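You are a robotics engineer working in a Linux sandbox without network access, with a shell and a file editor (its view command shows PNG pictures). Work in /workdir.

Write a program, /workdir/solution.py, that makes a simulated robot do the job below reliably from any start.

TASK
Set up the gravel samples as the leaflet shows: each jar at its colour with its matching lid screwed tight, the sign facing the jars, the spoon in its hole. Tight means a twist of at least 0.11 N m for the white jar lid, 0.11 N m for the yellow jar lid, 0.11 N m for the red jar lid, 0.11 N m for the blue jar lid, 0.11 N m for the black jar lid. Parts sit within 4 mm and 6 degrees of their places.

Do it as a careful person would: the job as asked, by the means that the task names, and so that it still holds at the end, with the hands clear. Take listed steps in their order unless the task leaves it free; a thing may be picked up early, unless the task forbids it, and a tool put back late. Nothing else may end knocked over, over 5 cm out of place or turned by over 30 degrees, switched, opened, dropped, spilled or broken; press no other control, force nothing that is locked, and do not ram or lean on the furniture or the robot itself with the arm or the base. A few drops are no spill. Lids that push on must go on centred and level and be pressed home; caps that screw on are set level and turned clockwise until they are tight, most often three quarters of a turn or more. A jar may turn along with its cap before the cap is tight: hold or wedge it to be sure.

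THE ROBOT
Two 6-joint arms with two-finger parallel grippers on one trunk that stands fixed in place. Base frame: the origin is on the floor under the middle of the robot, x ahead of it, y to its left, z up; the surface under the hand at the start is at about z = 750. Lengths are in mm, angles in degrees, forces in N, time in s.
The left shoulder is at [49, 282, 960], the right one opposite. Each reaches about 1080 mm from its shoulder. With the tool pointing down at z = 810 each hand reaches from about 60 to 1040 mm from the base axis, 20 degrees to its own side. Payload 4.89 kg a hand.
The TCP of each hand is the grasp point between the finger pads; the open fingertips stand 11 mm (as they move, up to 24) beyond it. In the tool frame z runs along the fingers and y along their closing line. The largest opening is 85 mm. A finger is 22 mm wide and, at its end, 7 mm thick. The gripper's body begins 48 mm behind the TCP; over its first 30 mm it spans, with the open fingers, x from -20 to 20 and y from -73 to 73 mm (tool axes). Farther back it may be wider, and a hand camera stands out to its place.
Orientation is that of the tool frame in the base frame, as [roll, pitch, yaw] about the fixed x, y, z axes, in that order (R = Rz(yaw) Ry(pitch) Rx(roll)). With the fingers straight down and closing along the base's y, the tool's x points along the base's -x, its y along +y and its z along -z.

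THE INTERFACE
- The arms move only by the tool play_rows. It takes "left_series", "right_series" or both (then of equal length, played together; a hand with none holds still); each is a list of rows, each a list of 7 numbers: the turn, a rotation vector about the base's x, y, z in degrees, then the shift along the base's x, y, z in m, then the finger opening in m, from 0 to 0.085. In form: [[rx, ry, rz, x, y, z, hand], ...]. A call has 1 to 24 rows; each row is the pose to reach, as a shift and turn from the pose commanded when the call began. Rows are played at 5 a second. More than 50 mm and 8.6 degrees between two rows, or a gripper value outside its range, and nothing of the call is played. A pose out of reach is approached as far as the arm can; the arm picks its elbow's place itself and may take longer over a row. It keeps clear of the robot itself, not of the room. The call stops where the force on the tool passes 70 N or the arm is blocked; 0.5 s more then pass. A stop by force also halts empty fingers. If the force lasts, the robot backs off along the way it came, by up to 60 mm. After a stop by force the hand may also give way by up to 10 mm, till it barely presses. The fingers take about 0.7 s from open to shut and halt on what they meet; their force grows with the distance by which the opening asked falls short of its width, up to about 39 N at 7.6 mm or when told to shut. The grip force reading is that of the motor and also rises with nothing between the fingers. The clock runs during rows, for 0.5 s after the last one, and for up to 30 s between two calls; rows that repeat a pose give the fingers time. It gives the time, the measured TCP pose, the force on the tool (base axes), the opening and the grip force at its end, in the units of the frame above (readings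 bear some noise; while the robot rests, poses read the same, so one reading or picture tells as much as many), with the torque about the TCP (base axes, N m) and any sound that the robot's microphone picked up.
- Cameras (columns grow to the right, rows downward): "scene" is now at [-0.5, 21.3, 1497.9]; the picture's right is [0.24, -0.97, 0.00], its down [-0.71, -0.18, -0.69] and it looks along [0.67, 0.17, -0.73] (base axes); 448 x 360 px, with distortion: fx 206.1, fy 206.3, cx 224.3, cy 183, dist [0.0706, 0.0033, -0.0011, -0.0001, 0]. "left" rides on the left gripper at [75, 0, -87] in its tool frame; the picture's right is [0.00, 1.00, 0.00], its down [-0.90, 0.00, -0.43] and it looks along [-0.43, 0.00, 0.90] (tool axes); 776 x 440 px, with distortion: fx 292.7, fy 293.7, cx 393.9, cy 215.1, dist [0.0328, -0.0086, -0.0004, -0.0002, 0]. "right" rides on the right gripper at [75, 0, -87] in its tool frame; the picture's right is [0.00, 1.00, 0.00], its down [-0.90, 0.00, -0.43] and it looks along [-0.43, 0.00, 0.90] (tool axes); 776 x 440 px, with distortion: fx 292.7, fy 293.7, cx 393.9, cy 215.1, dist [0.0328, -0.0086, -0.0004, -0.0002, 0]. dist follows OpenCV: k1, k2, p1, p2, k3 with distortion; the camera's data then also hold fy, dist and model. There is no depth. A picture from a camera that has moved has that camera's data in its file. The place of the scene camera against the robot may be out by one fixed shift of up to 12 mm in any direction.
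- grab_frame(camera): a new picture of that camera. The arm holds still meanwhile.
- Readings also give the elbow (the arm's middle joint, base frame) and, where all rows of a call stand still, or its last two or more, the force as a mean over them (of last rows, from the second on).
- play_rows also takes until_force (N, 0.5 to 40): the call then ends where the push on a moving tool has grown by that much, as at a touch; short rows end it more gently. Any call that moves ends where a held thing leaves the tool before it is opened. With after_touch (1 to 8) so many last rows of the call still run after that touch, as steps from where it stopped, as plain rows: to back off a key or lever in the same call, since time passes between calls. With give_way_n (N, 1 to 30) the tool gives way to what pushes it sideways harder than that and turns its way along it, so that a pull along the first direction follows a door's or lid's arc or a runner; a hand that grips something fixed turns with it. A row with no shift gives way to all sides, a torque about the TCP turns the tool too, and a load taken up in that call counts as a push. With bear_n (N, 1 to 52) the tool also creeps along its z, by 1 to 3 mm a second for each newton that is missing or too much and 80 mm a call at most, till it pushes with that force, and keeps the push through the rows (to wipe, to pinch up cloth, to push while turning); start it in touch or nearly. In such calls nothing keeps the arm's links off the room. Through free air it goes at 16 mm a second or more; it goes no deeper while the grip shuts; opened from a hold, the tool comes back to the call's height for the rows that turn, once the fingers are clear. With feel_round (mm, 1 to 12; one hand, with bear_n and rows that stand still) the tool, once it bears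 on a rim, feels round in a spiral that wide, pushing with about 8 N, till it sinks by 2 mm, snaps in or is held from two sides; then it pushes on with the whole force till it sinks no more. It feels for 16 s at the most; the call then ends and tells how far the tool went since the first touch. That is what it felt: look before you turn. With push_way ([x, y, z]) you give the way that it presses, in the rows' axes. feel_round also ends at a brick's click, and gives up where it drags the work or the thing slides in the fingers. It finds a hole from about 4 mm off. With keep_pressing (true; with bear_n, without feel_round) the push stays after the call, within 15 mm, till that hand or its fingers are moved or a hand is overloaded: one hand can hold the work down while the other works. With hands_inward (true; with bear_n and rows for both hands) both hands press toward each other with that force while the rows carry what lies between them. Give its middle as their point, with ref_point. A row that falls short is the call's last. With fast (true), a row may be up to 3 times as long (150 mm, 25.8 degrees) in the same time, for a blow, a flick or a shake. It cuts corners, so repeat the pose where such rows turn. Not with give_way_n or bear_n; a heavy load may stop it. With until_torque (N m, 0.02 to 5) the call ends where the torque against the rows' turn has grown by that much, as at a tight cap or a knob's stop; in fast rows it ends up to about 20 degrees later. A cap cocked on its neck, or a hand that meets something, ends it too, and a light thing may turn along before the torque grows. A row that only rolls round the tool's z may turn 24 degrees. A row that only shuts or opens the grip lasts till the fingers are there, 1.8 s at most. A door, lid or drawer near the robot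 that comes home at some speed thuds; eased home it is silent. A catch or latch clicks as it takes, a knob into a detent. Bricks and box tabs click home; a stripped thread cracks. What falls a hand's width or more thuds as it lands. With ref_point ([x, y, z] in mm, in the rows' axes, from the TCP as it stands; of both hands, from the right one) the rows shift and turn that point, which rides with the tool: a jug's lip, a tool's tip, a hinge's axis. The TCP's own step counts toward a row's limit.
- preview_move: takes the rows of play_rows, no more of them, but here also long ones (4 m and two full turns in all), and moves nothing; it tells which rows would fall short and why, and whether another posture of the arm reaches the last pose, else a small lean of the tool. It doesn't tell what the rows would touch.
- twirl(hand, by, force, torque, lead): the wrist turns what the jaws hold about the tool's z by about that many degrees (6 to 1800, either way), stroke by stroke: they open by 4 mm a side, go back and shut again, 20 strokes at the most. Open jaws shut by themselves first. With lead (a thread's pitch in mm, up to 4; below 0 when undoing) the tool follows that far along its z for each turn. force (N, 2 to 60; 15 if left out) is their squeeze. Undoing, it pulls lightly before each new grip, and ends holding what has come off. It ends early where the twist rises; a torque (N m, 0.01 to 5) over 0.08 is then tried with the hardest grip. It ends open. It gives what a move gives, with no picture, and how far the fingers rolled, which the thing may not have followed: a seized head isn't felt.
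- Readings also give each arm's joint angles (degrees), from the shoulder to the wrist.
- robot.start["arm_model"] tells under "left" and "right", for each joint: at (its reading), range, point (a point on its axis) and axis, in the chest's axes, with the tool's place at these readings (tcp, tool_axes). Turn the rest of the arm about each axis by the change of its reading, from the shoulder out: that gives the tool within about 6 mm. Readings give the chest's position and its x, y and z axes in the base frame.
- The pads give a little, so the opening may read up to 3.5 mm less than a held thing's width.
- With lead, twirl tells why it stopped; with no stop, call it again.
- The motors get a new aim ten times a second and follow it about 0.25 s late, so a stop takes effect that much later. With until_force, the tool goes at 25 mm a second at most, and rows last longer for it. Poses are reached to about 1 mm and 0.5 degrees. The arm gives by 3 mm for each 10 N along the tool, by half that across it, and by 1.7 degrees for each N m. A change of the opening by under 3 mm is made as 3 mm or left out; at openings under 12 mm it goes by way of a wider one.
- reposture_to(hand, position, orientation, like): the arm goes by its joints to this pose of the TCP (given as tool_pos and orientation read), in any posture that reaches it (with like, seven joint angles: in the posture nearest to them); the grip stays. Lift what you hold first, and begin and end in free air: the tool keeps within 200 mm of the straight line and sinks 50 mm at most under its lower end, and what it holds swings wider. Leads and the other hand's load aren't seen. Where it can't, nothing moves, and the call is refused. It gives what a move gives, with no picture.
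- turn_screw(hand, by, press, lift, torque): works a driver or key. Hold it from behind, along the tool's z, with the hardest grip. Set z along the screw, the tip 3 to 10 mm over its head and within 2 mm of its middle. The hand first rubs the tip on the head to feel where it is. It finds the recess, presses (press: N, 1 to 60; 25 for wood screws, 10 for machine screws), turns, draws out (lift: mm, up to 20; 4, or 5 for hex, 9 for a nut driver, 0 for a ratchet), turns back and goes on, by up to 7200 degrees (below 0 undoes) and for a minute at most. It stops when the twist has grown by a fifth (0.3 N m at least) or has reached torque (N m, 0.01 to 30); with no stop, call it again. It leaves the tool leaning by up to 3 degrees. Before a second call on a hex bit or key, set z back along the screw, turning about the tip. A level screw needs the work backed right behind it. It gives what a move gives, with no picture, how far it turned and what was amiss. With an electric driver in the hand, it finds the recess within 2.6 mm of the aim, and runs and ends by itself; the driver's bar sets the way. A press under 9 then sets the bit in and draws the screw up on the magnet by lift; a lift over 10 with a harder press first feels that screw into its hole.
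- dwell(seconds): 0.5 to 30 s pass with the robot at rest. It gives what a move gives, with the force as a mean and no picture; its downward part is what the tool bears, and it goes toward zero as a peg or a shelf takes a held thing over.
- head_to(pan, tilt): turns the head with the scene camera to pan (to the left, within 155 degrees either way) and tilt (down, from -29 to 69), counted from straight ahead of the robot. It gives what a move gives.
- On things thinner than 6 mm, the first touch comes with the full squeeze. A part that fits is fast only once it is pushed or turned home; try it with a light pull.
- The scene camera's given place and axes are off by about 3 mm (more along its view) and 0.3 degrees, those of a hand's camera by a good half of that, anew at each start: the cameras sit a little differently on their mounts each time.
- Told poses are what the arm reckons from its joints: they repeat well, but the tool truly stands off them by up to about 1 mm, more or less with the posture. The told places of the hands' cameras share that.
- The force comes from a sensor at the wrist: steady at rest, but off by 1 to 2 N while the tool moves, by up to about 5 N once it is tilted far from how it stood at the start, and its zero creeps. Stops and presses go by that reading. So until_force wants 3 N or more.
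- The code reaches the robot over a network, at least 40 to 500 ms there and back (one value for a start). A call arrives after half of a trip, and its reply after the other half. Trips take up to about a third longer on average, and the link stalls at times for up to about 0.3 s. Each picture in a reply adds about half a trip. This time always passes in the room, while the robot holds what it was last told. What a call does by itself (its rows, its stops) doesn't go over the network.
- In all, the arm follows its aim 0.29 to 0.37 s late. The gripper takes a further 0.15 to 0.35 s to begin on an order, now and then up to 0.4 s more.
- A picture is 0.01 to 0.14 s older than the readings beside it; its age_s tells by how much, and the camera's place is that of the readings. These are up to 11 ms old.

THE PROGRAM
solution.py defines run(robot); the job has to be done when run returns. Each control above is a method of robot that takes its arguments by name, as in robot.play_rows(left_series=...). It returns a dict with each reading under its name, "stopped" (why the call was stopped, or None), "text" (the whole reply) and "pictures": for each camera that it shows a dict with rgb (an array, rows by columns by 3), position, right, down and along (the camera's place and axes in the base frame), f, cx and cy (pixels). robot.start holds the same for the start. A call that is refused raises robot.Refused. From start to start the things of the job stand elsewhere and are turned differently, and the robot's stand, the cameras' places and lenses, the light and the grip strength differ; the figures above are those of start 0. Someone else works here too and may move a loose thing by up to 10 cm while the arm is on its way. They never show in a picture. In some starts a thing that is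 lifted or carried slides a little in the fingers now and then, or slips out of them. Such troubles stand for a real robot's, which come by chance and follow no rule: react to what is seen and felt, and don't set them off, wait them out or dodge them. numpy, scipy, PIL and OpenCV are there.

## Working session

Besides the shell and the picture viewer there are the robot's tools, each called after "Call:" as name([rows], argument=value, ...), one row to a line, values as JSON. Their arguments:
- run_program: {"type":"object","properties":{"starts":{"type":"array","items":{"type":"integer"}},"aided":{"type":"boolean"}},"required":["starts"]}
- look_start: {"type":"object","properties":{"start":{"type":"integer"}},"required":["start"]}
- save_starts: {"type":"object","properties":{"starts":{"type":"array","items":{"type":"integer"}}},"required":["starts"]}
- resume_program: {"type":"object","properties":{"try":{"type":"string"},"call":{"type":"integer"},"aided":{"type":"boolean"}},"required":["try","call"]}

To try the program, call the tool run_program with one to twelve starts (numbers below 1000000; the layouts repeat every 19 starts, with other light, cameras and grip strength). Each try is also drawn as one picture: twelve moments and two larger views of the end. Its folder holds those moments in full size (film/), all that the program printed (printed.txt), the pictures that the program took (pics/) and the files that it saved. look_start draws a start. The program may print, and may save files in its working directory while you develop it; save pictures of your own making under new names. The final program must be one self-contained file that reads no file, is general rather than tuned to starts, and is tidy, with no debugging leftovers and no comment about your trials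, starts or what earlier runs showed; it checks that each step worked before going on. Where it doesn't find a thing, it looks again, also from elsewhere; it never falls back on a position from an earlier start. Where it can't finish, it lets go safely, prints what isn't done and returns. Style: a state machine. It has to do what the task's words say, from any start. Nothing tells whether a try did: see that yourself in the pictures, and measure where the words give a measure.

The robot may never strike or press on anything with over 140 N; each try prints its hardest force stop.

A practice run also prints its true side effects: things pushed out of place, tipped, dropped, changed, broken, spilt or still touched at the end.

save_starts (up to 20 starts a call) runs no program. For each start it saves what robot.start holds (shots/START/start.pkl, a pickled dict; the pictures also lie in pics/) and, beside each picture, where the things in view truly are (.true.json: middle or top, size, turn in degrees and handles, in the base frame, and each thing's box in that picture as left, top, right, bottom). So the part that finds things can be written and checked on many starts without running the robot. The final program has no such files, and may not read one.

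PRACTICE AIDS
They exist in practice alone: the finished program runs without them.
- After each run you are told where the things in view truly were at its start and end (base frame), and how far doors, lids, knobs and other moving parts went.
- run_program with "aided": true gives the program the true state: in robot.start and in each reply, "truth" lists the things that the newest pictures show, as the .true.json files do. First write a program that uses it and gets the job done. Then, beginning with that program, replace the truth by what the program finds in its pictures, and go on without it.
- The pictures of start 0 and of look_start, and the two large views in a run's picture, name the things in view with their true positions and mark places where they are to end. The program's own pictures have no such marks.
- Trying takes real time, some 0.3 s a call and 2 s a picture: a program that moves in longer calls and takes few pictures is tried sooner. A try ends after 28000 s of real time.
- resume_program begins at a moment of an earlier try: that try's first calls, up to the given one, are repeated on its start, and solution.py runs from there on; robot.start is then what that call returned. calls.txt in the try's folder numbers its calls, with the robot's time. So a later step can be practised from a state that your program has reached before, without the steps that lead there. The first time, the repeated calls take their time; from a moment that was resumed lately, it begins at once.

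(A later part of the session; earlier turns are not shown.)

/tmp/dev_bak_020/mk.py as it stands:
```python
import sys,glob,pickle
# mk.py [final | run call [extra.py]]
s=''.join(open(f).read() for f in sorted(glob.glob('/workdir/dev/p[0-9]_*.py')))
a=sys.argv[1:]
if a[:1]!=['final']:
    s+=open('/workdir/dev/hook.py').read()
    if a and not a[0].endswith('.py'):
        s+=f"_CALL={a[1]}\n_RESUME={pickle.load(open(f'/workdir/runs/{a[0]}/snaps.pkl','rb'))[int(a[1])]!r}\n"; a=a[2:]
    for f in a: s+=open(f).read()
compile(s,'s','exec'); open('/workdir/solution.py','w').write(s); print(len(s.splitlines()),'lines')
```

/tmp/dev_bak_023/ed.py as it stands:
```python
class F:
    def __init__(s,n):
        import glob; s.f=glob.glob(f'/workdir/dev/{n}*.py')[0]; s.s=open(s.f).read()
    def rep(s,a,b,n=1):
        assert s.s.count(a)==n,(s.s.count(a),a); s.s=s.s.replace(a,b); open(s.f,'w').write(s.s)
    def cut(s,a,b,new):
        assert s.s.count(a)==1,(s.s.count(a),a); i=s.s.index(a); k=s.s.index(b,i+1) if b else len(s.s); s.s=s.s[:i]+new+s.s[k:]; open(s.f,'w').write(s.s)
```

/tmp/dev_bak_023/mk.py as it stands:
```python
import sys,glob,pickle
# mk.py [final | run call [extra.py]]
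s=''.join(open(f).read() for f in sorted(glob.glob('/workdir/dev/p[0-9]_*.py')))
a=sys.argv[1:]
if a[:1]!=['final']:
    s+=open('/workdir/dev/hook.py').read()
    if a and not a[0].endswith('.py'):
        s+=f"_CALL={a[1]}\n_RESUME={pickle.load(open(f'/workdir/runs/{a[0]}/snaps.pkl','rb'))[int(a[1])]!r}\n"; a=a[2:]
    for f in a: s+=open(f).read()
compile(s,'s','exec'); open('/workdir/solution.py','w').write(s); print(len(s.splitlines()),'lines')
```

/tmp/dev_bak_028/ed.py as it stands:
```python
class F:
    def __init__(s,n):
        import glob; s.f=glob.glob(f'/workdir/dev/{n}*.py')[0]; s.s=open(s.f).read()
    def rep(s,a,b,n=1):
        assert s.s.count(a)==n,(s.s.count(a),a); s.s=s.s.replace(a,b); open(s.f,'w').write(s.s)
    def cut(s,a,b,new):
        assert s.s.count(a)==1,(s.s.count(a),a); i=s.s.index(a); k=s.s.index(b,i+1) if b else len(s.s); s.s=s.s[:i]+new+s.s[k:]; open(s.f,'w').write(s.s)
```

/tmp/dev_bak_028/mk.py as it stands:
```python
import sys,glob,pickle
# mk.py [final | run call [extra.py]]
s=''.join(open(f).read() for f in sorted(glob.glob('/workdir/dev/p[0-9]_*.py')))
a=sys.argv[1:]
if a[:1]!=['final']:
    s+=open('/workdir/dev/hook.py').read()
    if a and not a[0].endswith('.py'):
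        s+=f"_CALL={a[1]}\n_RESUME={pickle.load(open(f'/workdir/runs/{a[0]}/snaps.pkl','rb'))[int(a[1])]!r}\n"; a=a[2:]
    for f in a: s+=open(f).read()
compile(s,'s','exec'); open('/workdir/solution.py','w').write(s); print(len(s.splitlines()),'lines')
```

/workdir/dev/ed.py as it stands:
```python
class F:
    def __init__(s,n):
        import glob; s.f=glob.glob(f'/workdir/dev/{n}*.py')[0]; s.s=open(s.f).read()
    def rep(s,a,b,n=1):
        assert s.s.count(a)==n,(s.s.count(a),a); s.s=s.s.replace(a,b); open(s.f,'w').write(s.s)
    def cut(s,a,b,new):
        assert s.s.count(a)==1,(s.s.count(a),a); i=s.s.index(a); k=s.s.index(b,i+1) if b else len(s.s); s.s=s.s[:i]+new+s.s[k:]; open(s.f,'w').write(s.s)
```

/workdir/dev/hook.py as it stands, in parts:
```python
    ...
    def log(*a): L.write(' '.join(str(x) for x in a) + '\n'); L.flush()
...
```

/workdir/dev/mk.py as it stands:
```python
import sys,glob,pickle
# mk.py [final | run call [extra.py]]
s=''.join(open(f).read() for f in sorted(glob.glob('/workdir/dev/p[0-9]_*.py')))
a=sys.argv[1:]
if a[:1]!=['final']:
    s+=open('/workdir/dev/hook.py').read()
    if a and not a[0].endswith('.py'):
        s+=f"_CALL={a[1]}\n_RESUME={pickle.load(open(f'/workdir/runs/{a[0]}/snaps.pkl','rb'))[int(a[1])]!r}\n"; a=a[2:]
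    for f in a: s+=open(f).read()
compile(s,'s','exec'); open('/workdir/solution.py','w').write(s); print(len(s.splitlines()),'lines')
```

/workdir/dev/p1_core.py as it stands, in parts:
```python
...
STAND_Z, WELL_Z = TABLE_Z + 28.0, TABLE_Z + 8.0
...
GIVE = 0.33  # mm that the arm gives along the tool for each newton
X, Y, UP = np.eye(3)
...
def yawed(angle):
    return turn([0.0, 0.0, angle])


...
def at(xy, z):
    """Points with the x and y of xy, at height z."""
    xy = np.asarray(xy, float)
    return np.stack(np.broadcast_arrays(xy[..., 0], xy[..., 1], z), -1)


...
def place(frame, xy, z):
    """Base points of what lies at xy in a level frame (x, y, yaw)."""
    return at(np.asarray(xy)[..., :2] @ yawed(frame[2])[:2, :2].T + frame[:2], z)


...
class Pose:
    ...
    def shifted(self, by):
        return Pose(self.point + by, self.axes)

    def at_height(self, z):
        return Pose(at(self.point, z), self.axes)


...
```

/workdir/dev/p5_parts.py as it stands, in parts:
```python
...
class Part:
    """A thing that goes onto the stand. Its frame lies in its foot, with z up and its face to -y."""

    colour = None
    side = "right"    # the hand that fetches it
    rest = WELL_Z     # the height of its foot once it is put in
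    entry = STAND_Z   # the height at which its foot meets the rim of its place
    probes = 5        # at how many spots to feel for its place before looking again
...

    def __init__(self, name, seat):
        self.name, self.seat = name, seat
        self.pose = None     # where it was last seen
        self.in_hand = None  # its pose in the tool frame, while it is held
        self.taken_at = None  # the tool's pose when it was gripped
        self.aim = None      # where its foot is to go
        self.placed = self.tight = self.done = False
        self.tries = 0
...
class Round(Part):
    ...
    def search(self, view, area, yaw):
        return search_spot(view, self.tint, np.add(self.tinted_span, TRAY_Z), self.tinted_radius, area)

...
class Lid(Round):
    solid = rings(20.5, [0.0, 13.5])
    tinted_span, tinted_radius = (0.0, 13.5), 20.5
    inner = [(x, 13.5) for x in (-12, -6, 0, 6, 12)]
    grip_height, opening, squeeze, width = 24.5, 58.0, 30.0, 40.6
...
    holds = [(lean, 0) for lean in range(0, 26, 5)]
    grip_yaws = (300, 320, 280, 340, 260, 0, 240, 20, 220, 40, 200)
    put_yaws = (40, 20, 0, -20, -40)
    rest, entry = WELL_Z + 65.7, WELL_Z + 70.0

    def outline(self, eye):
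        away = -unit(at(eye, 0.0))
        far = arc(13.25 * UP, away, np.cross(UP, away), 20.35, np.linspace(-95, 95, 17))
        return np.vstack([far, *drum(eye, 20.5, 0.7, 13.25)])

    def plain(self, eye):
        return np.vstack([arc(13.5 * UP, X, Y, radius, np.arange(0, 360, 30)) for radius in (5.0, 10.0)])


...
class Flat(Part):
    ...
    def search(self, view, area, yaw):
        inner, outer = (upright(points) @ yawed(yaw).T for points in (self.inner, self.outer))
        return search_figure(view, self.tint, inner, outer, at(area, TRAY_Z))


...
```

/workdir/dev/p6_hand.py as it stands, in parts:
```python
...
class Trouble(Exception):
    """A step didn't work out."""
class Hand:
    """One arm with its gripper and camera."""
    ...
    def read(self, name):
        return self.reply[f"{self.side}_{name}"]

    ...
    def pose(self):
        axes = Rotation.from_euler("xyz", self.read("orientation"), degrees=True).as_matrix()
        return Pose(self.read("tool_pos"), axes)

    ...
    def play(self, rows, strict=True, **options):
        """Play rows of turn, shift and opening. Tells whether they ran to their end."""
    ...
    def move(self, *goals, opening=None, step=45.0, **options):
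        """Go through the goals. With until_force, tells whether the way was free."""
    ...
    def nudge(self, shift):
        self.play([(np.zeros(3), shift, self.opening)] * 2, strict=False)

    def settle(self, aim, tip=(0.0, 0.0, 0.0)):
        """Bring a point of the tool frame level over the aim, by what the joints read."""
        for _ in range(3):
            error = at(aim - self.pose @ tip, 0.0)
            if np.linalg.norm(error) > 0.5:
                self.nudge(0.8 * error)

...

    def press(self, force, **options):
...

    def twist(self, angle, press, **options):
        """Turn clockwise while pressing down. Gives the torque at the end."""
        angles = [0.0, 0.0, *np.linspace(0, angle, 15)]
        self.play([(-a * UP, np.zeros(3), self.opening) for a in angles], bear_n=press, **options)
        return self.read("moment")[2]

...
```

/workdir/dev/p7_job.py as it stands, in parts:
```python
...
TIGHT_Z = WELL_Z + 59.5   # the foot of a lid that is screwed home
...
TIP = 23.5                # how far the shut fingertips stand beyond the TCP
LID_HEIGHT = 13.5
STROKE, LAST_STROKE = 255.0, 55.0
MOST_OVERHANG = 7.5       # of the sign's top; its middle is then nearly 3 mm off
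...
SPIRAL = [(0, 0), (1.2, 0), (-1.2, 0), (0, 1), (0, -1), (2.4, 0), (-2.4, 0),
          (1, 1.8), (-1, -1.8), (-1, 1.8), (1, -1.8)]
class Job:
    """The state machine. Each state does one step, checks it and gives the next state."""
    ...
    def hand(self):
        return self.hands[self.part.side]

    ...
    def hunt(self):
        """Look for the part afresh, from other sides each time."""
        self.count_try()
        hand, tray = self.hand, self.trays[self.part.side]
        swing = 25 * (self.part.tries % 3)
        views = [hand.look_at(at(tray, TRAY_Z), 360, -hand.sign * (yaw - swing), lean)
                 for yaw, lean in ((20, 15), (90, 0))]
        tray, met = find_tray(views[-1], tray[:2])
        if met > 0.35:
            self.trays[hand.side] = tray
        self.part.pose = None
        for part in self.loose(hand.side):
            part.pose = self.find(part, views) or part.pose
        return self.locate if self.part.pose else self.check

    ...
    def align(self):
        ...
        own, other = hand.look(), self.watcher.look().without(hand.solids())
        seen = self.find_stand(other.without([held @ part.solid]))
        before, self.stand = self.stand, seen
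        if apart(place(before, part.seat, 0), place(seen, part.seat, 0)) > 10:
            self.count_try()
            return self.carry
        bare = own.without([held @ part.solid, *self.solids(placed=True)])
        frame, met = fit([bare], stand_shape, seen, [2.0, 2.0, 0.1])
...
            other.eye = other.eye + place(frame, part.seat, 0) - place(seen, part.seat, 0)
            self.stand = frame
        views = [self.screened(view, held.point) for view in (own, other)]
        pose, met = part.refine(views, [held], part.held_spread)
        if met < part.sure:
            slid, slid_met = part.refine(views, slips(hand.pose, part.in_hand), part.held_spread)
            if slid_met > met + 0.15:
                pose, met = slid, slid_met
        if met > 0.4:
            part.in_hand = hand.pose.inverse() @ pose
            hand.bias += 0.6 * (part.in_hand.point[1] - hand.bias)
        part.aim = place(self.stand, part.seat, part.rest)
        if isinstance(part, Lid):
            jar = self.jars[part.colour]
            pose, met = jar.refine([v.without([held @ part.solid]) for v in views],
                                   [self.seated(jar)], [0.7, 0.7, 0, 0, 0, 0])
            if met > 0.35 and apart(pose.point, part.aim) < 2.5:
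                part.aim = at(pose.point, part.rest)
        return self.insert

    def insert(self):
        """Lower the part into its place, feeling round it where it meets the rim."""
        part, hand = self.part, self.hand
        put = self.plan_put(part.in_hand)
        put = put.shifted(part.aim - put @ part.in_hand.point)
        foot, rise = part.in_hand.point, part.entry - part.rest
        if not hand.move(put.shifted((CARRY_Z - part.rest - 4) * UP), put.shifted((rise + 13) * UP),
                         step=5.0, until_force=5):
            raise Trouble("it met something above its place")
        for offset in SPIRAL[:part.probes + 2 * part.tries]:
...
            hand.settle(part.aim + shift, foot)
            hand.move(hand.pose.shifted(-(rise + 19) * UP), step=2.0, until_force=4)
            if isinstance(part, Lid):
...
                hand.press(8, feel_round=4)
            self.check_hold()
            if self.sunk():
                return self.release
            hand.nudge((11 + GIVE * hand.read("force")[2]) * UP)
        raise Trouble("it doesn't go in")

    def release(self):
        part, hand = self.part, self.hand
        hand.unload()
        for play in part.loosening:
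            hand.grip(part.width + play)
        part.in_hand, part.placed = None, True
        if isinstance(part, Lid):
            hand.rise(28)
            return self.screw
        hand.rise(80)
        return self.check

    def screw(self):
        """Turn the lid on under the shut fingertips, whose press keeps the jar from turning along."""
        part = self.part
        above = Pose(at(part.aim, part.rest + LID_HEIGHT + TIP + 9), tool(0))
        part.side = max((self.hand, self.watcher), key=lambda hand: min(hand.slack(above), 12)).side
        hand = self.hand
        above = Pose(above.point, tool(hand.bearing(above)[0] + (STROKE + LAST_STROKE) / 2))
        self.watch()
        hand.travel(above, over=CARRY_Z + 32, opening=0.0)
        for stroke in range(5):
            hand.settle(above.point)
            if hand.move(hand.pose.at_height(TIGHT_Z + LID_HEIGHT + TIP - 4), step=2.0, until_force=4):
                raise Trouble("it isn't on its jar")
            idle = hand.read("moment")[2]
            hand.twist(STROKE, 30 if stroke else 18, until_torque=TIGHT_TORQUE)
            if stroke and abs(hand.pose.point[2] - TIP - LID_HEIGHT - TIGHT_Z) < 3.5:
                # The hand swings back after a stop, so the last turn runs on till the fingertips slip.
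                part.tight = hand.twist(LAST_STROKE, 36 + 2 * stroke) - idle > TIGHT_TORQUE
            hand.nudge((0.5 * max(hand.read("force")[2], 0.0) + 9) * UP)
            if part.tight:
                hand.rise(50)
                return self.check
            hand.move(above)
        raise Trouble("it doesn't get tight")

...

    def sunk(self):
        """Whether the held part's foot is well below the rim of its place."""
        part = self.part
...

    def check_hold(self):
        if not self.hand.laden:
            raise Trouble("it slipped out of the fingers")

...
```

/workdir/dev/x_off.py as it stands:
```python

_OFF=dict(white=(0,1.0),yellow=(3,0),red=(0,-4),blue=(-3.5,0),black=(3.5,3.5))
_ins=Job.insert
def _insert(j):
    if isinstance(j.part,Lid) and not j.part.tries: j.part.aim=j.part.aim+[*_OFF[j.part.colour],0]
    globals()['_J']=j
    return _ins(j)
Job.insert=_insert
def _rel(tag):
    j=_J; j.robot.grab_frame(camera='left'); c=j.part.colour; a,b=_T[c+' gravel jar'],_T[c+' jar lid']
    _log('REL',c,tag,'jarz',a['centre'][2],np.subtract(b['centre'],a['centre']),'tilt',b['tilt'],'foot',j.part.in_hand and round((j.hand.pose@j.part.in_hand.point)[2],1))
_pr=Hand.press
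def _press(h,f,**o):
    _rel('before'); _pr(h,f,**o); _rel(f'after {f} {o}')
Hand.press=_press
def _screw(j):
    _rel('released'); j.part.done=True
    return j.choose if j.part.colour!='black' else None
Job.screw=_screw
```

```bash
cd /workdir; python3 - <<'E'
exec(open('dev/ed.py').read())
f=F('p6')
f.cut('''    def press(self, force, **options):''','''    def twist(''','''    def press(self, force, **options):
        """Push straight down with that force."""
        self.play([(np.zeros(3), np.zeros(3), self.opening)] * 6, bear_n=force, push_way=[0, 0, -1], **options)

''')
f=F('p7')
f.rep('''            if isinstance(part, Lid):
                hand.press(12)
            if isinstance(part, Round) and not self.sunk():
''','''            if isinstance(part, Lid):
                hand.press(12)  # so that it is level and on the thread before it is let go
            elif isinstance(part, Jar) and not self.sunk():
''')
f.rep("shift = yawed(self.stand[2]) @ at(offset, 0.0)","shift = part.leeway * yawed(self.stand[2]) @ at(offset, 0.0)")
f.rep("return part.entry - (self.hand.pose @ part.in_hand.point)[2] > min(0.55 * (part.entry - part.rest), 5)","return (self.hand.pose @ part.in_hand.point)[2] < max(part.rest + 0.2 * part.tries, part.entry - 5)")
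f.rep('''        if met > 0.45:
            other.eye''','''        if met > 0.3:
            other.eye''')
f=F('p5')
f.rep('''    probes = 5        # at how many spots to feel for its place before looking again
''','''    probes = 5        # at how many spots to feel for its place before looking again
    leeway = 1.0      # how far off it still finds its way in
''')
f.rep("    approach = 35.0\n","    approach, leeway = 35.0, 2.0\n")
f.rep("WELL_Z + 65.5, WELL_Z + 70.0","WELL_Z + 65.7, WELL_Z + 70.0")
E
cat > dev/t34.py <<'E'
import re,glob,numpy as np
R=[]
for r in sorted(glob.glob('runs/02[0289]_start*')):
    L=open(r+'/log.txt').read().split('\n')
    for i,l in enumerate(L):
        if l.startswith('== align'):
            k=i+1
            while not L[k].startswith('=='): k+=1
            g=lambda x:(float(re.search(r'met ([\d.]+)',x)[1]),np.array(re.search(r'err \[(.*?)\]',x)[1].split(),float))
            S=[g(x) for x in L[i:k] if 'STAND' in x]; F=[g(x) for x in L[i:k] if 'FIT' in x]
            if len(S)>=2 and F and S[-1][0]<=0.45: R.append((S[-1][0],r[5:],' '.join(l.split()[2:4]),'watch',S[-2][1],'own',S[-1][1],'part',F[0][1]))
for x in sorted(R,key=lambda x:x[0]): print(*x)
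E
python3 dev/t34.py; python3 dev/mk.py 029_start57 131 dev/x_off.py
```

```text
0.3 022_start32 yellow lid watch [-0.4  1.9 -0.7] own [ 0.8  4.2 -0.7] part [-0.2  1.  -0.9]
0.4 029_start57 white lid watch [ 0.1  2.3 -0.4] own [-0.4  1.1 -0.4] part [ 0.6  0.9 -1. ]
0.4 029_start57 white lid watch [-0.3  2.3 -0.5] own [-0.1  1.3 -0.5] part [0.9 1.1 0.8]
0.41 029_start55 white jar watch [-0.9 -0.6  0.3] own [-1.4  0.5  0.3] part [ 2.  -0.5 -0.5]
0.44 028_start40 sign call watch [-1.2  1.9 -0.5] own [-1.   0.1 -0.5] part [ 0.3  0.2 -1. ]
0.45 022_start33 sign call watch [-0.5  1.1 -0.2] own [-0.1 -0.8 -0.2] part [ 0.6  0.6 -0.5]
0.45 028_start39 white lid watch [-0.9  1.  -0. ] own [-0.2  0.3 -0.1] part [-0.4  1.5 -1.3]
0.45 029_start58 yellow lid watch [-0.7 -0.6  0.1] own [-3.7 -0.1  0.1] part [-1.9 -0.4  0.7]
1564 lines
```

Call:
resume_program(try="029_start57", call=131, aided=true)

```text
start 57: the program ran to its end; ended at 499 s after 184 calls; force stops 0; side effects: none; picture: runs/034_start57/film.png
truly, at the start (base frame, mm): wooden sample stand middle [695.0, 45.0, 764.0], turned -4.0 degrees; white gravel jar middle [728.0, 270.0, 789.0], turned -85.0 degrees; yellow gravel jar middle [592.0, 394.0, 789.0], turned -85.0 degrees; red gravel jar middle [660.0, 332.0, 789.0], turned -85.0 degrees; blue gravel jar middle [605.0, 258.0, 789.0], turned -85.0 degrees; black gravel jar middle [715.0, 406.0, 789.0], turned -85.0 degrees; gravel sign middle [751.0, -150.0, 816.0], turned -90.0 degrees; green sample spoon middle [745.0, -252.0, 806.0], turned -90.0 degrees; white jar lid middle [602.0, -170.0, 761.0], turned -90.0 degrees; yellow jar lid middle [602.0, -238.0, 761.0], turned -90.0 degrees; red jar lid middle [670.0, -205.0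, 761.0], turned -90.0 degrees; blue jar lid middle [670.0, -130.0, 761.0], turned -90.0 degrees; black jar lid middle [602.0, -102.0, 761.0], turned -90.0 degrees; jar tray middle [660.0, 332.0, 756.0], turned -85.0 degrees; lid tray middle [670.0, -170.0, 760.0], turned -90.0 degrees; gravel sample leaflet middle [960.0, 205.0, 883.0], turned -90.0 degrees
truly, at the end (base frame, mm): wooden sample stand middle [665.0, 81.0, 764.0], turned -87.0 degrees; white gravel jar middle [655.0, 178.0, 793.0], turned -88.0 degrees; yellow gravel jar middle [657.0, 130.0, 793.0], turned -87.0 degrees; red gravel jar middle [658.0, 80.0, 793.0], turned -88.0 degrees; blue gravel jar middle [661.0, 32.0, 793.0], turned -86.0 degrees; black gravel jar middle [664.0, -15.0, 793.0], turned -89.0 degrees; gravel sign middle [751.0, -150.0, 816.0], turned -90.0 degrees; green sample spoon middle [745.0, -252.0, 806.0], turned -90.0 degrees; white jar lid middle [655.0, 178.0, 829.0], turned 12.0 degrees; yellow jar lid middle [657.0, 130.0, 829.0], turned 13.0 degrees; red jar lid middle [721.0, 64.0, 771.0], turned 114.0 degrees; blue jar lid middle [661.0, 32.0, 829.0], turned 12.0 degrees; black jar lid middle [664.0, -15.0, 829.0], turned -7.0 degrees; lid tray middle [670.0, -170.0, 760.0], turned -90.0 degrees; gravel sample leaflet middle [960.0, 205.0, 883.0], turned -90.0 degrees; jar tray middle [660.0, 332.0, 756.0], turned -85.0 degrees
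truly, parts that move: on/off key slides from 0 (shut) to 2 (open) mm: -0 at the start, -0 to -0 on the way, -0 at the end; tare key slides from 0 (shut) to 2 (open) mm: -0 at the start, -0 to -0 on the way, -0 at the end
t 498.7 calls 315 cpu 9
```

```bash
cd /workdir; r=$(ls -d runs/* | tail -1); grep "REL\|!!\|FIT.*lid [13]4\? " $r/log.txt | grep -v before | sed 's/  */ /g' | cut -c1-130
```

```text
 FIT white lid 1 met 0.86 [ 603.7 -168.8 760.8] d [-0.4 -0.1 0. ] [ 0. 0. -0.] err [ 1.7 1.2 -0.2] tilt 0
 FIT white lid 1 met 0.75 [659.3 176.4 852.5] d [2.2 0.8 0.3] [-0. -0. -0.] err [ 1.3 1.4 -0.5] tilt 0
 FIT white lid 34 met 0.75 [659.3 176.4 852.5] d [2.2 0.8 0.3] [-0. -0. -0.] err [ 1.3 1.4 -0.5] tilt 0
REL white after 12 {} jarz 793.0 [ 0. 0. 36.] tilt 0 foot 822.5
REL white released jarz 793.0 [ 0. 0. 36.] tilt 0 foot None
 FIT yellow lid 1 met 0.91 [ 603.9 -237.1 760.8] d [-0.1 0.1 0. ] [-0. 0. -0.] err [ 1.9 0.9 -0.2] tilt 0
 FIT yellow lid 1 met 0.84 [659.5 128.2 852.4] d [ 1.5 0.4 -0.1] [-0. -0. -0.] err [1.5 1.2 0.4] tilt 1
REL yellow after 12 {} jarz 793.0 [ 3. -1. 39.] tilt 9 foot 824.2
REL yellow after 12 {} jarz 793.0 [ 2. -2. 38.] tilt 10 foot 823.9
REL yellow after 12 {} jarz 793.0 [ 2. 1. 40.] tilt 5 foot 824.9
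REL yellow after 12 {} jarz 793.0 [ 5. 0. 41.] tilt 5 foot 826.1
REL yellow after 12 {} jarz 793.0 [ 1. 0. 37.] tilt 2 foot 821.8
REL yellow released jarz 793.0 [ 0. 0. 36.] tilt 0 foot None
 FIT red lid 1 met 0.90 [ 672. -203.8 760.8] d [-0.2 0.1 0. ] [-0. 0. 0.] err [ 2. 1.2 -0.2] tilt 0
 FIT red lid 1 met 0.84 [662.3 80.6 854.4] d [2.1 0.2 1.4] [ 0. 0. -0.] err [1.3 0.6 0.4] tilt 1
REL red after 12 {} jarz 793.0 [ 1. -2. 38.] tilt 8 foot 823.9
REL red after 12 {} jarz 793.0 [ 3. -4. 38.] tilt 17 foot 822.9
REL red released jarz 793.0 [ 63. -16. -22.] tilt 117 foot None
 FIT blue lid 1 met 0.84 [ 671.7 -129.1 760.7] d [ 0.2 -0.3 0. ] [-0. 0. 0.] err [ 1.7 0.9 -0.3] tilt 0
 FIT blue lid 1 met 0.87 [664.5 33.2 853. ] d [ 1.8 0.1 -0.5] [ 0. 0. -0.] err [ 1.5 1.2 -0. ] tilt 0
REL blue after 12 {} jarz 793.0 [ 0. 0. 36.] tilt 1 foot 821.2
REL blue released jarz 793.0 [ 0. 0. 36.] tilt 0 foot None
 FIT black lid 1 met 0.84 [ 603.8 -100.6 760.8] d [-0.2 0.2 0. ] [-0. 0. 0.] err [ 1.8 1.4 -0.2] tilt 0
 FIT black lid 1 met 0.80 [666.5 -14.2 854.7] d [1.8 0.4 2.4] [-0. 0. 0.] err [ 1.5 1.8 -0.3] tilt 1
REL black after 12 {} jarz 793.0 [ 4. 3. 41.] tilt 1 foot 827.5
REL black after 12 {} jarz 793.0 [ 3. 1. 41.] tilt 3 foot 826.3
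REL black after 12 {} jarz 793.0 [ 2. 6. 42.] tilt 2 foot 827.9
REL black after 12 {} jarz 793.0 [ 5. 3. 42.] tilt 2 foot 827.2
REL black after 12 {} jarz 793.0 [ 0. 1. 38.] tilt 6 foot 822.9
REL black released jarz 793.0 [ 0. 0. 36.] tilt 0 foot None
```

```bash
cd /workdir; python3 - <<'E'
exec(open('dev/ed.py').read())
f=F('p6')
f.rep('''    def twist(''','''    def weigh(self):
        """What the hand bears, give or take the sensor's zero."""
        self.reply = self.robot.dwell(seconds=1.5)
        return -self.read("force")[2]

    def twist(''')
f=F('p7')
f.rep('''        if met > 0.3:
            other.eye''','''        if met > 0.35:
            other.eye''')
f.cut('''        for offset in SPIRAL[''','''    def release(self):''','''        weight = hand.weigh()
        for offset in SPIRAL[:part.probes + 2 * part.tries]:
            hand.settle(part.aim + part.leeway * yawed(self.stand[2]) @ at(offset, 0.0), foot)
            hand.move(hand.pose.shifted(-(rise + 19) * UP), step=2.0, until_force=4)
            self.check_hold()
            if self.sunk() or self.coax(weight):
                return self.release
        raise Trouble("it doesn't go in")

''')
f.rep("max(part.rest + 0.2 * part.tries, part.entry - 5)\n",'''max(part.rest, part.entry - 5)

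    def coax(self, weight):
        """Work a part in that has stopped on a rim, or else lift it clear. Tells whether it is in."""
        part, hand = self.part, self.hand
        if isinstance(part, Jar):
            hand.press(8, feel_round=4)
            if self.sunk():
                return True
        if isinstance(part, Lid):
            hand.press(12)
        hand.nudge((11 + GIVE * hand.read("force")[2]) * UP)
        # A cocked lid may lie as low as one that is on the thread, but it doesn't lift its jar.
        if isinstance(part, Lid) and hand.weigh() > weight + JAR_WEIGHT / 2:
            return not hand.move(hand.pose.shifted(-16 * UP), step=2.0, until_force=4)
        return False
''')
f.rep("LID_HEIGHT = 13.5\n","LID_HEIGHT, JAR_WEIGHT = 13.5, 1.3\n")
E
cat > dev/x_off.py <<'E'

_OFF=dict(white=(0,2.0),yellow=(3,0),red=(0,-4),blue=(-3.5,1),black=(3.5,3.5))
_ins=Job.insert
def _insert(j):
    if isinstance(j.part,Lid) and not j.part.tries: j.part.aim=j.part.aim+[*_OFF[j.part.colour],0]
    globals()['_J']=j
    return _ins(j)
Job.insert=_insert
def _rel(tag):
    j=_J; j.robot.grab_frame(camera='left'); c=j.part.colour; a,b=_T[c+' gravel jar'],_T[c+' jar lid']
    _log('REL',c,tag,'jarz',a['centre'][2],np.subtract(b['centre'],a['centre']),'tilt',b['tilt'],'foot',j.part.in_hand and round((j.hand.pose@j.part.in_hand.point)[2],1))
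_pr=Hand.press
def _press(h,f,**o):
    _pr(h,f,**o); _rel(f'pressed')
Hand.press=_press
_w=Hand.weigh
def _weigh(h):
    w=_w(h); _rel(f'weigh {w} {_w(h)}'); return w
Hand.weigh=_weigh
def _screw(j):
    _rel('released'); j.part.done=True
    return j.choose if j.part.colour!='black' else None
Job.screw=_screw
E
python3 dev/mk.py 029_start57 131 dev/x_off.py
```

```text
1583 lines
```

Call:
resume_program(try="029_start57", call=131, aided=true)

```text
start 57: the program ran to its end; ended at 491 s after 155 calls; force stops 0; side effects: sample lid red on the floor; picture: runs/035_start57/film.png
truly, at the start (base frame, mm): wooden sample stand middle [695.0, 45.0, 764.0], turned -4.0 degrees; white gravel jar middle [728.0, 270.0, 789.0], turned -85.0 degrees; yellow gravel jar middle [592.0, 394.0, 789.0], turned -85.0 degrees; red gravel jar middle [660.0, 332.0, 789.0], turned -85.0 degrees; blue gravel jar middle [605.0, 258.0, 789.0], turned -85.0 degrees; black gravel jar middle [715.0, 406.0, 789.0], turned -85.0 degrees; gravel sign middle [751.0, -150.0, 816.0], turned -90.0 degrees; green sample spoon middle [745.0, -252.0, 806.0], turned -90.0 degrees; white jar lid middle [602.0, -170.0, 761.0], turned -90.0 degrees; yellow jar lid middle [602.0, -238.0, 761.0], turned -90.0 degrees; red jar lid middle [670.0, -205.0, 761.0], turned -90.0 degrees; blue jar lid middle [670.0, -130.0, 761.0], turned -90.0 degrees; black jar lid middle [602.0, -102.0, 761.0], turned -90.0 degrees; jar tray middle [660.0, 332.0, 756.0], turned -85.0 degrees; lid tray middle [670.0, -170.0, 760.0], turned -90.0 degrees; gravel sample leaflet middle [960.0, 205.0, 883.0], turned -90.0 degrees
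truly, at the end (base frame, mm): wooden sample stand middle [665.0, 81.0, 764.0], turned -87.0 degrees; white gravel jar middle [655.0, 178.0, 793.0], turned -87.0 degrees; yellow gravel jar middle [658.0, 130.0, 793.0], turned -87.0 degrees; red gravel jar middle [658.0, 82.0, 793.0], turned -86.0 degrees; blue gravel jar middle [660.0, 33.0, 793.0], turned -91.0 degrees; black gravel jar middle [664.0, -15.0, 793.0], turned -87.0 degrees; gravel sign middle [751.0, -150.0, 816.0], turned -90.0 degrees; green sample spoon middle [745.0, -252.0, 806.0], turned -90.0 degrees; white jar lid middle [655.0, 178.0, 829.0], turned -8.0 degrees; yellow jar lid middle [660.0, 133.0, 831.0], turned 10.0 degrees; blue jar lid middle [660.0, 33.0, 829.0], turned 38.0 degrees; black jar lid middle [668.0, -11.0, 829.0], turned -11.0 degrees; lid tray middle [670.0, -170.0, 760.0], turned -90.0 degrees; gravel sample leaflet middle [960.0, 205.0, 883.0], turned -90.0 degrees; jar tray middle [660.0, 332.0, 756.0], turned -85.0 degrees; digital scale middle [921.0, -285.0, 769.0], turned -108.0 degrees
truly, parts that move: on/off key slides from 0 (shut) to 2 (open) mm: -0 at the start, -0 to -0 on the way, -0 at the end; tare key slides from 0 (shut) to 2 (open) mm: -0 at the start, -0 to -0 on the way, -0 at the end
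t 490.8 calls 286 cpu 10
```

```bash
cd /workdir; r=$(ls -d runs/* | tail -1); grep "REL\|!!" $r/log.txt | sed 's/  */ /g' | cut -c1-130
```

```text
REL white weigh -0.4 -0.2 jarz 793.0 [ 1. 2. 55.] tilt 0 foot 841.0
REL white pressed jarz 793.0 [ 1. 1. 39.] tilt 4 foot 824.6
REL white weigh 1.1 1.1 jarz 793.0 [ 1. 1. 48.] tilt 3 foot 833.7
REL white released jarz 793.0 [ 0. 0. 36.] tilt 0 foot None
REL yellow weigh -0.2 -0.3 jarz 793.0 [ 4. 0. 55.] tilt 1 foot 841.7
REL yellow pressed jarz 793.0 [ 4. -1. 40.] tilt 8 foot 825.4
REL yellow weigh 0.4 0.1 jarz 793.0 [ 4. -1. 49.] tilt 8 foot 834.1
REL yellow pressed jarz 793.0 [ 3. -2. 38.] tilt 11 foot 823.7
REL yellow weigh 0.4 0.8 jarz 793.0 [ 3. -3. 47.] tilt 11 foot 832.9
REL yellow pressed jarz 793.0 [ 2. 3. 41.] tilt 2 foot 825.9
REL yellow weigh 0.6 0.6 jarz 793.0 [ 2. 2. 50.] tilt 2 foot 835.1
REL yellow released jarz 793.0 [ 2. 3. 38.] tilt 11 foot None
REL red weigh -0.2 -0.1 jarz 793.0 [ 1. -4. 55.] tilt 0 foot 841.2
REL red pressed jarz 793.0 [ 2. -3. 39.] tilt 9 foot 824.4
REL red weigh 0.6 0.8 jarz 793.0 [ 1. -3. 47.] tilt 9 foot 832.9
REL red released jarz 793.0 [ 1. -2. 39.] tilt 9 foot None
REL blue weigh -0.2 -0.1 jarz 793.0 [-3. 1. 55.] tilt 1 foot 841.2
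REL blue pressed jarz 793.0 [-2. 2. 38.] tilt 10 foot 824.5
REL blue weigh 0.6 0.8 jarz 793.0 [-3. 1. 47.] tilt 10 foot 833.2
REL blue released jarz 793.0 [ 0. 0. 36.] tilt 0 foot None
REL black weigh -0.5 -0.6 jarz 793.0 [ 4. 3. 54.] tilt 1 foot 840.5
REL black pressed jarz 793.0 [ 3. 4. 41.] tilt 2 foot 826.4
REL black weigh 0.7 0.7 jarz 793.0 [ 3. 3. 51.] tilt 2 foot 835.8
REL black released jarz 793.0 [ 4. 4. 36.] tilt 28 foot None
```

```bash
cd /workdir; python3 - <<'E'
exec(open('dev/ed.py').read())
f=F('p6')
f.cut('''    def press(self, force, **options):''','''    def twist(''','''    def touch_down(self, most):
        """Sink gently, by that much at most. Tells whether the hand met something."""
        return not self.move(self.pose.shifted(-most * UP), step=2.0, until_force=4)

    def feel_in(self):
        """Feel round on a rim till the held part sinks in."""
        self.play([(np.zeros(3), np.zeros(3), self.opening)] * 3, bear_n=8, feel_round=4)

''')
f=F('p7')
f.cut('''        weight = hand.weigh()
''','''    def release(self):''','''        for offset in SPIRAL[:part.probes + 2 * part.tries]:
            hand.settle(part.aim + part.leeway * yawed(self.stand[2]) @ at(offset, 0.0), foot)
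            hand.touch_down(rise + 19)
            if isinstance(part, Jar) and not self.sunk():
                hand.feel_in()
            if isinstance(part, Lid) and not self.sunk():
                hand.touch_down(10)  # the thread may have stopped it as it caught
            self.check_hold()
            if self.sunk():
                return self.release
            hand.nudge((8 + GIVE * hand.read("force")[2]) * UP)
        raise Trouble("it doesn't go in")

''')
f.cut('''    def coax(self, weight):''','''    def check_hold(self):''','')
f.rep("LID_HEIGHT, JAR_WEIGHT = 13.5, 1.3\n","LID_HEIGHT = 13.5\n")
f.rep("if hand.move(hand.pose.at_height(TIGHT_Z + LID_HEIGHT + TIP - 4), step=2.0, until_force=4):","if not hand.touch_down(19):")
E
cat > dev/x_off.py <<'E'

_OFF=dict(white=(0,2.0),yellow=(3,0),red=(0,-4),blue=(-3.5,1),black=(3.5,3.5))
_ins=Job.insert
def _insert(j):
    if isinstance(j.part,Lid): j.part.aim=j.part.aim+[*_OFF[j.part.colour],0]
    globals()['_J']=j
    return _ins(j)
Job.insert=_insert
def _rel(tag):
    j=_J; j.robot.grab_frame(camera='left'); c=j.part.colour; a,b=_T[c+' gravel jar'],_T[c+' jar lid']
    _log('REL',c,tag,'jarz',a['centre'][2],np.subtract(b['centre'],a['centre']),'tilt',b['tilt'],'foot',j.part.in_hand and round((j.hand.pose@j.part.in_hand.point)[2],1),j.hand.read('force'),j.hand.read('moment'))
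_pr=Hand.touch_down
def _press(h,f,**o):
    r=_pr(h,f,**o); _rel(f'touch {f:.0f}'); return r
Hand.touch_down=_press
def _screw(j):
    _rel('released'); j.part.done=True
    return j.choose if j.part.colour!='black' else None
Job.screw=_screw
E
python3 dev/mk.py 029_start57 131 dev/x_off.py
```

```text
1567 lines
```

Call:
resume_program(try="029_start57", call=131, aided=true)

```text
start 57: the program ran to its end; ended at 1024 s after 693 calls; force stops 0; side effects: none; picture: runs/036_start57/film.png
truly, at the start (base frame, mm): wooden sample stand middle [695.0, 45.0, 764.0], turned -4.0 degrees; white gravel jar middle [728.0, 270.0, 789.0], turned -85.0 degrees; yellow gravel jar middle [592.0, 394.0, 789.0], turned -85.0 degrees; red gravel jar middle [660.0, 332.0, 789.0], turned -85.0 degrees; blue gravel jar middle [605.0, 258.0, 789.0], turned -85.0 degrees; black gravel jar middle [715.0, 406.0, 789.0], turned -85.0 degrees; gravel sign middle [751.0, -150.0, 816.0], turned -90.0 degrees; green sample spoon middle [745.0, -252.0, 806.0], turned -90.0 degrees; white jar lid middle [602.0, -170.0, 761.0], turned -90.0 degrees; yellow jar lid middle [602.0, -238.0, 761.0], turned -90.0 degrees; red jar lid middle [670.0, -205.0, 761.0], turned -90.0 degrees; blue jar lid middle [670.0, -130.0, 761.0], turned -90.0 degrees; black jar lid middle [602.0, -102.0, 761.0], turned -90.0 degrees; jar tray middle [660.0, 332.0, 756.0], turned -85.0 degrees; lid tray middle [670.0, -170.0, 760.0], turned -90.0 degrees; gravel sample leaflet middle [960.0, 205.0, 883.0], turned -90.0 degrees
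truly, at the end (base frame, mm): wooden sample stand middle [665.0, 81.0, 764.0], turned -87.0 degrees; white gravel jar middle [655.0, 176.0, 793.0], turned -88.0 degrees; yellow gravel jar middle [657.0, 130.0, 793.0], turned -87.0 degrees; red gravel jar middle [659.0, 82.0, 793.0], turned -87.0 degrees; blue gravel jar middle [661.0, 33.0, 793.0], turned -85.0 degrees; black gravel jar middle [663.0, -14.0, 793.0], turned -87.0 degrees; gravel sign middle [751.0, -150.0, 816.0], turned -90.0 degrees; green sample spoon middle [745.0, -252.0, 806.0], turned -90.0 degrees; white jar lid middle [655.0, 176.0, 829.0], turned 13.0 degrees; yellow jar lid middle [657.0, 130.0, 829.0], turned 5.0 degrees; red jar lid middle [659.0, 82.0, 829.0], turned 5.0 degrees; blue jar lid middle [735.0, -4.0, 757.0], turned -130.0 degrees; black jar lid middle [663.0, -14.0, 829.0], turned -4.0 degrees; lid tray middle [670.0, -170.0, 760.0], turned -90.0 degrees; gravel sample leaflet middle [960.0, 205.0, 883.0], turned -90.0 degrees; jar tray middle [660.0, 332.0, 756.0], turned -85.0 degrees
truly, parts that move: on/off key slides from 0 (shut) to 2 (open) mm: -0 at the start, -0 to -0 on the way, -0 at the end; tare key slides from 0 (shut) to 2 (open) mm: -0 at the start, -0 to -0 on the way, -0 at the end
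insert (yellow lid): it doesn't go in
insert (yellow lid): it doesn't go in
insert (red lid): it doesn't go in
insert (blue lid): it doesn't go in
insert (black lid): it doesn't go in
insert (black lid): it doesn't go in
insert (black lid): it doesn't go in
insert (black lid): it doesn't go in
insert (black lid): it met something above its place
t 1024.3 calls 824 cpu 28
```

```bash
cd /workdir; r=$(ls -d runs/* | tail -1); grep "REL\|!!" $r/log.txt | sed 's/  */ /g; s/\(foot [^ ]*\).*/\1/' | cut -c1-130 | head -70
```

```text
REL white touch 23 jarz 793.0 [ 1. 2. 41.] tilt 0 foot 826.6
REL white touch 10 jarz 793.0 [ 1. 2. 40.] tilt 0 foot 826.5
REL white touch 23 jarz 793.0 [-1. 0. 36.] tilt 0 foot 822.4
REL white released jarz 793.0 [ 0. 0. 36.] tilt 0 foot None
REL yellow touch 23 jarz 793.0 [ 4. 0. 42.] tilt 0 foot 827.8
REL yellow touch 10 jarz 793.0 [ 4. 0. 42.] tilt 0 foot 827.8
REL yellow touch 23 jarz 793.0 [ 4. -2. 42.] tilt 1 foot 827.9
REL yellow touch 10 jarz 793.0 [ 4. -2. 41.] tilt 1 foot 827.8
REL yellow touch 23 jarz 793.0 [ 3. 2. 42.] tilt 1 foot 827.7
REL yellow touch 10 jarz 793.0 [ 3. 2. 42.] tilt 1 foot 827.7
REL yellow touch 23 jarz 793.0 [ 5. 0. 42.] tilt 1 foot 826.9
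REL yellow touch 10 jarz 793.0 [ 5. 0. 42.] tilt 1 foot 826.8
REL yellow touch 23 jarz 793.0 [ 1. 0. 40.] tilt 1 foot 825.2
REL yellow touch 10 jarz 793.0 [ 1. 0. 39.] tilt 1 foot 825.1
!! Trouble it doesn't go in
REL yellow touch 23 jarz 793.0 [ 3. 0. 41.] tilt 1 foot 827.5
REL yellow touch 10 jarz 793.0 [ 3. 0. 41.] tilt 1 foot 827.3
REL yellow touch 23 jarz 793.0 [ 4. -2. 41.] tilt 1 foot 827.7
REL yellow touch 10 jarz 793.0 [ 4. -2. 41.] tilt 1 foot 827.6
REL yellow touch 23 jarz 793.0 [ 4. 2. 42.] tilt 1 foot 828.2
REL yellow touch 10 jarz 793.0 [ 3. 2. 42.] tilt 1 foot 828.2
REL yellow touch 23 jarz 793.0 [ 4. 0. 42.] tilt 1 foot 827.9
REL yellow touch 10 jarz 793.0 [ 4. 0. 42.] tilt 1 foot 827.9
REL yellow touch 23 jarz 793.0 [ 1. 0. 39.] tilt 1 foot 825.4
REL yellow touch 10 jarz 793.0 [ 0. 0. 39.] tilt 1 foot 825.3
REL yellow touch 23 jarz 793.0 [ 3. -4. 41.] tilt 3 foot 827.5
REL yellow touch 10 jarz 793.0 [ 3. -4. 41.] tilt 5 foot 827.1
REL yellow touch 23 jarz 793.0 [ 2. 4. 43.] tilt 4 foot 829.2
REL yellow touch 10 jarz 793.0 [ 3. 4. 43.] tilt 2 foot 828.9
!! Trouble it doesn't go in
REL yellow touch 23 jarz 793.0 [ 3. 0. 41.] tilt 2 foot 827.6
REL yellow touch 10 jarz 793.0 [ 2. 0. 41.] tilt 2 foot 827.4
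REL yellow touch 23 jarz 793.0 [ 3. -2. 41.] tilt 2 foot 827.5
REL yellow touch 10 jarz 793.0 [ 3. -2. 41.] tilt 4 foot 827.2
REL yellow touch 23 jarz 793.0 [ 2. 2. 42.] tilt 3 foot 828.4
REL yellow touch 10 jarz 793.0 [ 2. 2. 42.] tilt 3 foot 828.5
REL yellow touch 23 jarz 793.0 [ 5. 0. 42.] tilt 3 foot 828.3
REL yellow touch 10 jarz 793.0 [ 5. 0. 42.] tilt 3 foot 828.3
REL yellow touch 23 jarz 793.0 [ 1. -1. 37.] tilt 1 foot 823.1
REL yellow released jarz 793.0 [ 0. 0. 36.] tilt 0 foot None
REL red touch 23 jarz 793.0 [ 0. -4. 42.] tilt 1 foot 828.2
REL red touch 10 jarz 793.0 [ 1. -3. 42.] tilt 1 foot 828.0
REL red touch 23 jarz 793.0 [ 1. -6. 42.] tilt 1 foot 828.2
REL red touch 10 jarz 793.0 [ 0. -6. 42.] tilt 1 foot 828.2
REL red touch 23 jarz 793.0 [ 0. -2. 40.] tilt 1 foot 826.7
REL red touch 10 jarz 793.0 [ 0. -1. 40.] tilt 1 foot 826.3
REL red touch 23 jarz 793.0 [ 2. -5. 42.] tilt 1 foot 827.8
REL red touch 10 jarz 793.0 [ 2. -4. 42.] tilt 1 foot 827.8
REL red touch 23 jarz 793.0 [-1. -5. 42.] tilt 1 foot 828.2
REL red touch 10 jarz 793.0 [-1. -5. 42.] tilt 1 foot 828.2
!! Trouble it doesn't go in
REL red touch 23 jarz 793.0 [ 0. -4. 42.] tilt 2 foot 828.6
REL red touch 10 jarz 793.0 [ 1. -4. 41.] tilt 2 foot 828.5
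REL red touch 23 jarz 793.0 [ 0. -6. 42.] tilt 2 foot 828.6
REL red touch 10 jarz 793.0 [ 0. -6. 42.] tilt 2 foot 828.6
REL red touch 23 jarz 793.0 [ 0. -2. 40.] tilt 2 foot 826.6
REL red touch 10 jarz 793.0 [ 1. -2. 40.] tilt 2 foot 826.4
REL red touch 23 jarz 793.0 [ 3. -4. 41.] tilt 4 foot 827.6
REL red touch 10 jarz 793.0 [ 3. -4. 41.] tilt 4 foot 827.5
REL red touch 23 jarz 793.0 [-1. -4. 42.] tilt 4 foot 828.5
REL red touch 10 jarz 793.0 [-1. -4. 42.] tilt 4 foot 828.2
REL red touch 23 jarz 793.0 [ 1. -9. 42.] tilt 4 foot 828.2
REL red touch 10 jarz 793.0 [ 1. -8. 42.] tilt 4 foot 828.2
REL red touch 23 jarz 793.0 [ 1. 0. 37.] tilt 4 foot 823.7
REL red released jarz 793.0 [ 0. 0. 36.] tilt 0 foot None
REL blue touch 23 jarz 793.0 [-3. 1. 41.] tilt 3 foot 827.4
REL blue touch 10 jarz 793.0 [-2. 2. 40.] tilt 7 foot 826.1
REL blue touch 23 jarz 793.0 [-2. 0. 40.] tilt 7 foot 826.6
REL blue touch 10 jarz 793.0 [-1. 0. 39.] tilt 7 foot 825.0
REL blue touch 23 jarz 793.0 [-2. 4. 40.] tilt 8 foot 826.2
```

```bash
cd /workdir; python3 - <<'E'
exec(open('dev/ed.py').read())
f=F('p6')
f.rep('''    def twist(''','''    def press(self, force):
        self.play([(np.zeros(3), np.zeros(3), self.opening)] * 8, bear_n=force, push_way=[0, 0, -1])

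    def twist(''')
f=F('p7')
f.rep('''            if isinstance(part, Lid) and not self.sunk():
                hand.touch_down(10)  # the thread may have stopped it as it caught
''','''            if isinstance(part, Lid) and self.depth() > 1.2:  # on the rim, a press would cock it
                hand.press(12)
''')
f.cut('''    def sunk(self):''','''    def check_hold(self):''','''    def depth(self):
        """How far the held part's foot is below the rim of its place."""
        return self.part.entry - (self.hand.pose @ self.part.in_hand.point)[2]

    def sunk(self):
        return self.depth() > min(self.part.entry - self.part.rest, 5)

''')
f=F('p5')
f.rep("WELL_Z + 65.7, WELL_Z + 70.0","WELL_Z + 65.6, WELL_Z + 70.0")
E
cat >> dev/x_off.py <<'E'
_OFF=dict(white=(0,1.8),yellow=(1.8,0),red=(0,-3),blue=(-3,0.5),black=(1.5,-1.5))
_p2=Hand.press
def _press2(h,f): _p2(h,f); _rel('pressed')
Hand.press=_press2
E
python3 dev/mk.py 029_start57 131 dev/x_off.py
```

```text
1576 lines
```

Call:
resume_program(try="029_start57", call=131, aided=true)

```text
start 57: the program ran to its end; ended at 459 s after 140 calls; force stops 0; side effects: none; picture: runs/037_start57/film.png
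truly, at the start (base frame, mm): wooden sample stand middle [695.0, 45.0, 764.0], turned -4.0 degrees; white gravel jar middle [728.0, 270.0, 789.0], turned -85.0 degrees; yellow gravel jar middle [592.0, 394.0, 789.0], turned -85.0 degrees; red gravel jar middle [660.0, 332.0, 789.0], turned -85.0 degrees; blue gravel jar middle [605.0, 258.0, 789.0], turned -85.0 degrees; black gravel jar middle [715.0, 406.0, 789.0], turned -85.0 degrees; gravel sign middle [751.0, -150.0, 816.0], turned -90.0 degrees; green sample spoon middle [745.0, -252.0, 806.0], turned -90.0 degrees; white jar lid middle [602.0, -170.0, 761.0], turned -90.0 degrees; yellow jar lid middle [602.0, -238.0, 761.0], turned -90.0 degrees; red jar lid middle [670.0, -205.0, 761.0], turned -90.0 degrees; blue jar lid middle [670.0, -130.0, 761.0], turned -90.0 degrees; black jar lid middle [602.0, -102.0, 761.0], turned -90.0 degrees; jar tray middle [660.0, 332.0, 756.0], turned -85.0 degrees; lid tray middle [670.0, -170.0, 760.0], turned -90.0 degrees; gravel sample leaflet middle [960.0, 205.0, 883.0], turned -90.0 degrees
truly, at the end (base frame, mm): wooden sample stand middle [665.0, 81.0, 764.0], turned -87.0 degrees; white gravel jar middle [654.0, 178.0, 793.0], turned -88.0 degrees; yellow gravel jar middle [657.0, 130.0, 793.0], turned -88.0 degrees; red gravel jar middle [659.0, 80.0, 793.0], turned -88.0 degrees; blue gravel jar middle [662.0, 32.0, 793.0], turned -88.0 degrees; black gravel jar middle [664.0, -15.0, 793.0], turned -87.0 degrees; gravel sign middle [751.0, -150.0, 816.0], turned -90.0 degrees; green sample spoon middle [745.0, -252.0, 806.0], turned -90.0 degrees; white jar lid middle [654.0, 178.0, 829.0], turned 10.0 degrees; yellow jar lid middle [657.0, 130.0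, 829.0], turned 13.0 degrees; red jar lid middle [659.0, 80.0, 829.0], turned 11.0 degrees; blue jar lid middle [662.0, 32.0, 829.0], turned 4.0 degrees; black jar lid middle [664.0, -15.0, 829.0], turned -5.0 degrees; lid tray middle [670.0, -170.0, 760.0], turned -90.0 degrees; tare key middle [844.0, -315.0, 777.0], slid to -0.0 (shut 0.0, open 2.0); gravel sample leaflet middle [960.0, 205.0, 883.0], turned -90.0 degrees
truly, parts that move: on/off key slides from 0 (shut) to 2 (open) mm: -0 at the start, -0 to -0 on the way, -0 at the end; tare key slides from 0 (shut) to 2 (open) mm: -0 at the start, -0 to -0 on the way, -0 at the end
t 459.0 calls 271 cpu 12
```

```bash
cd /workdir; r=$(ls -d runs/* | tail -1); grep "REL\|!!" $r/log.txt | sed 's/  */ /g; s/\(foot [^ ]*\).*/\1/' | cut -c1-130 | head -50
```

```text
REL white touch 23 jarz 793.0 [-1. 2. 40.] tilt 6 foot 825.9
REL white pressed jarz 793.0 [ 0. 1. 36.] tilt 0 foot 821.5
REL white released jarz 793.0 [ 0. 0. 36.] tilt 0 foot None
REL yellow touch 23 jarz 793.0 [ 2. 0. 41.] tilt 0 foot 827.3
REL yellow touch 23 jarz 793.0 [ 3. -2. 41.] tilt 5 foot 827.3
REL yellow touch 23 jarz 793.0 [ 3. 1. 42.] tilt 4 foot 827.8
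REL yellow touch 23 jarz 793.0 [ 4. -1. 41.] tilt 4 foot 827.1
REL yellow touch 23 jarz 793.0 [ 0. 0. 37.] tilt 4 foot 823.4
REL yellow pressed jarz 793.0 [ 0. 0. 36.] tilt 0 foot 822.3
REL yellow released jarz 793.0 [ 0. 0. 36.] tilt 0 foot None
REL red touch 23 jarz 793.0 [ 1. -2. 41.] tilt 3 foot 826.4
REL red pressed jarz 793.0 [ 0. -1. 36.] tilt 1 foot 821.8
REL red released jarz 793.0 [ 0. 0. 36.] tilt 0 foot None
REL blue touch 23 jarz 793.0 [-2. 0. 41.] tilt 1 foot 827.0
REL blue touch 23 jarz 793.0 [-3. -2. 42.] tilt 1 foot 828.4
REL blue touch 23 jarz 793.0 [-2. 2. 41.] tilt 5 foot 827.3
REL blue touch 23 jarz 794.0 [-1. 1. 37.] tilt 2 foot 823.7
REL blue pressed jarz 793.0 [ 0. 0. 36.] tilt 1 foot 822.6
REL blue released jarz 793.0 [ 0. 0. 36.] tilt 0 foot None
REL black touch 23 jarz 793.0 [ 2. -2. 41.] tilt 4 foot 826.7
REL black pressed jarz 793.0 [ 0. -1. 36.] tilt 1 foot 821.8
REL black released jarz 793.0 [ 0. 0. 36.] tilt 0 foot None
```

```bash
cd /workdir; rm -rf /tmp/dev_bak_038; cp -r dev /tmp/dev_bak_038; python3 dev/mk.py
```

```text
1551 lines
```

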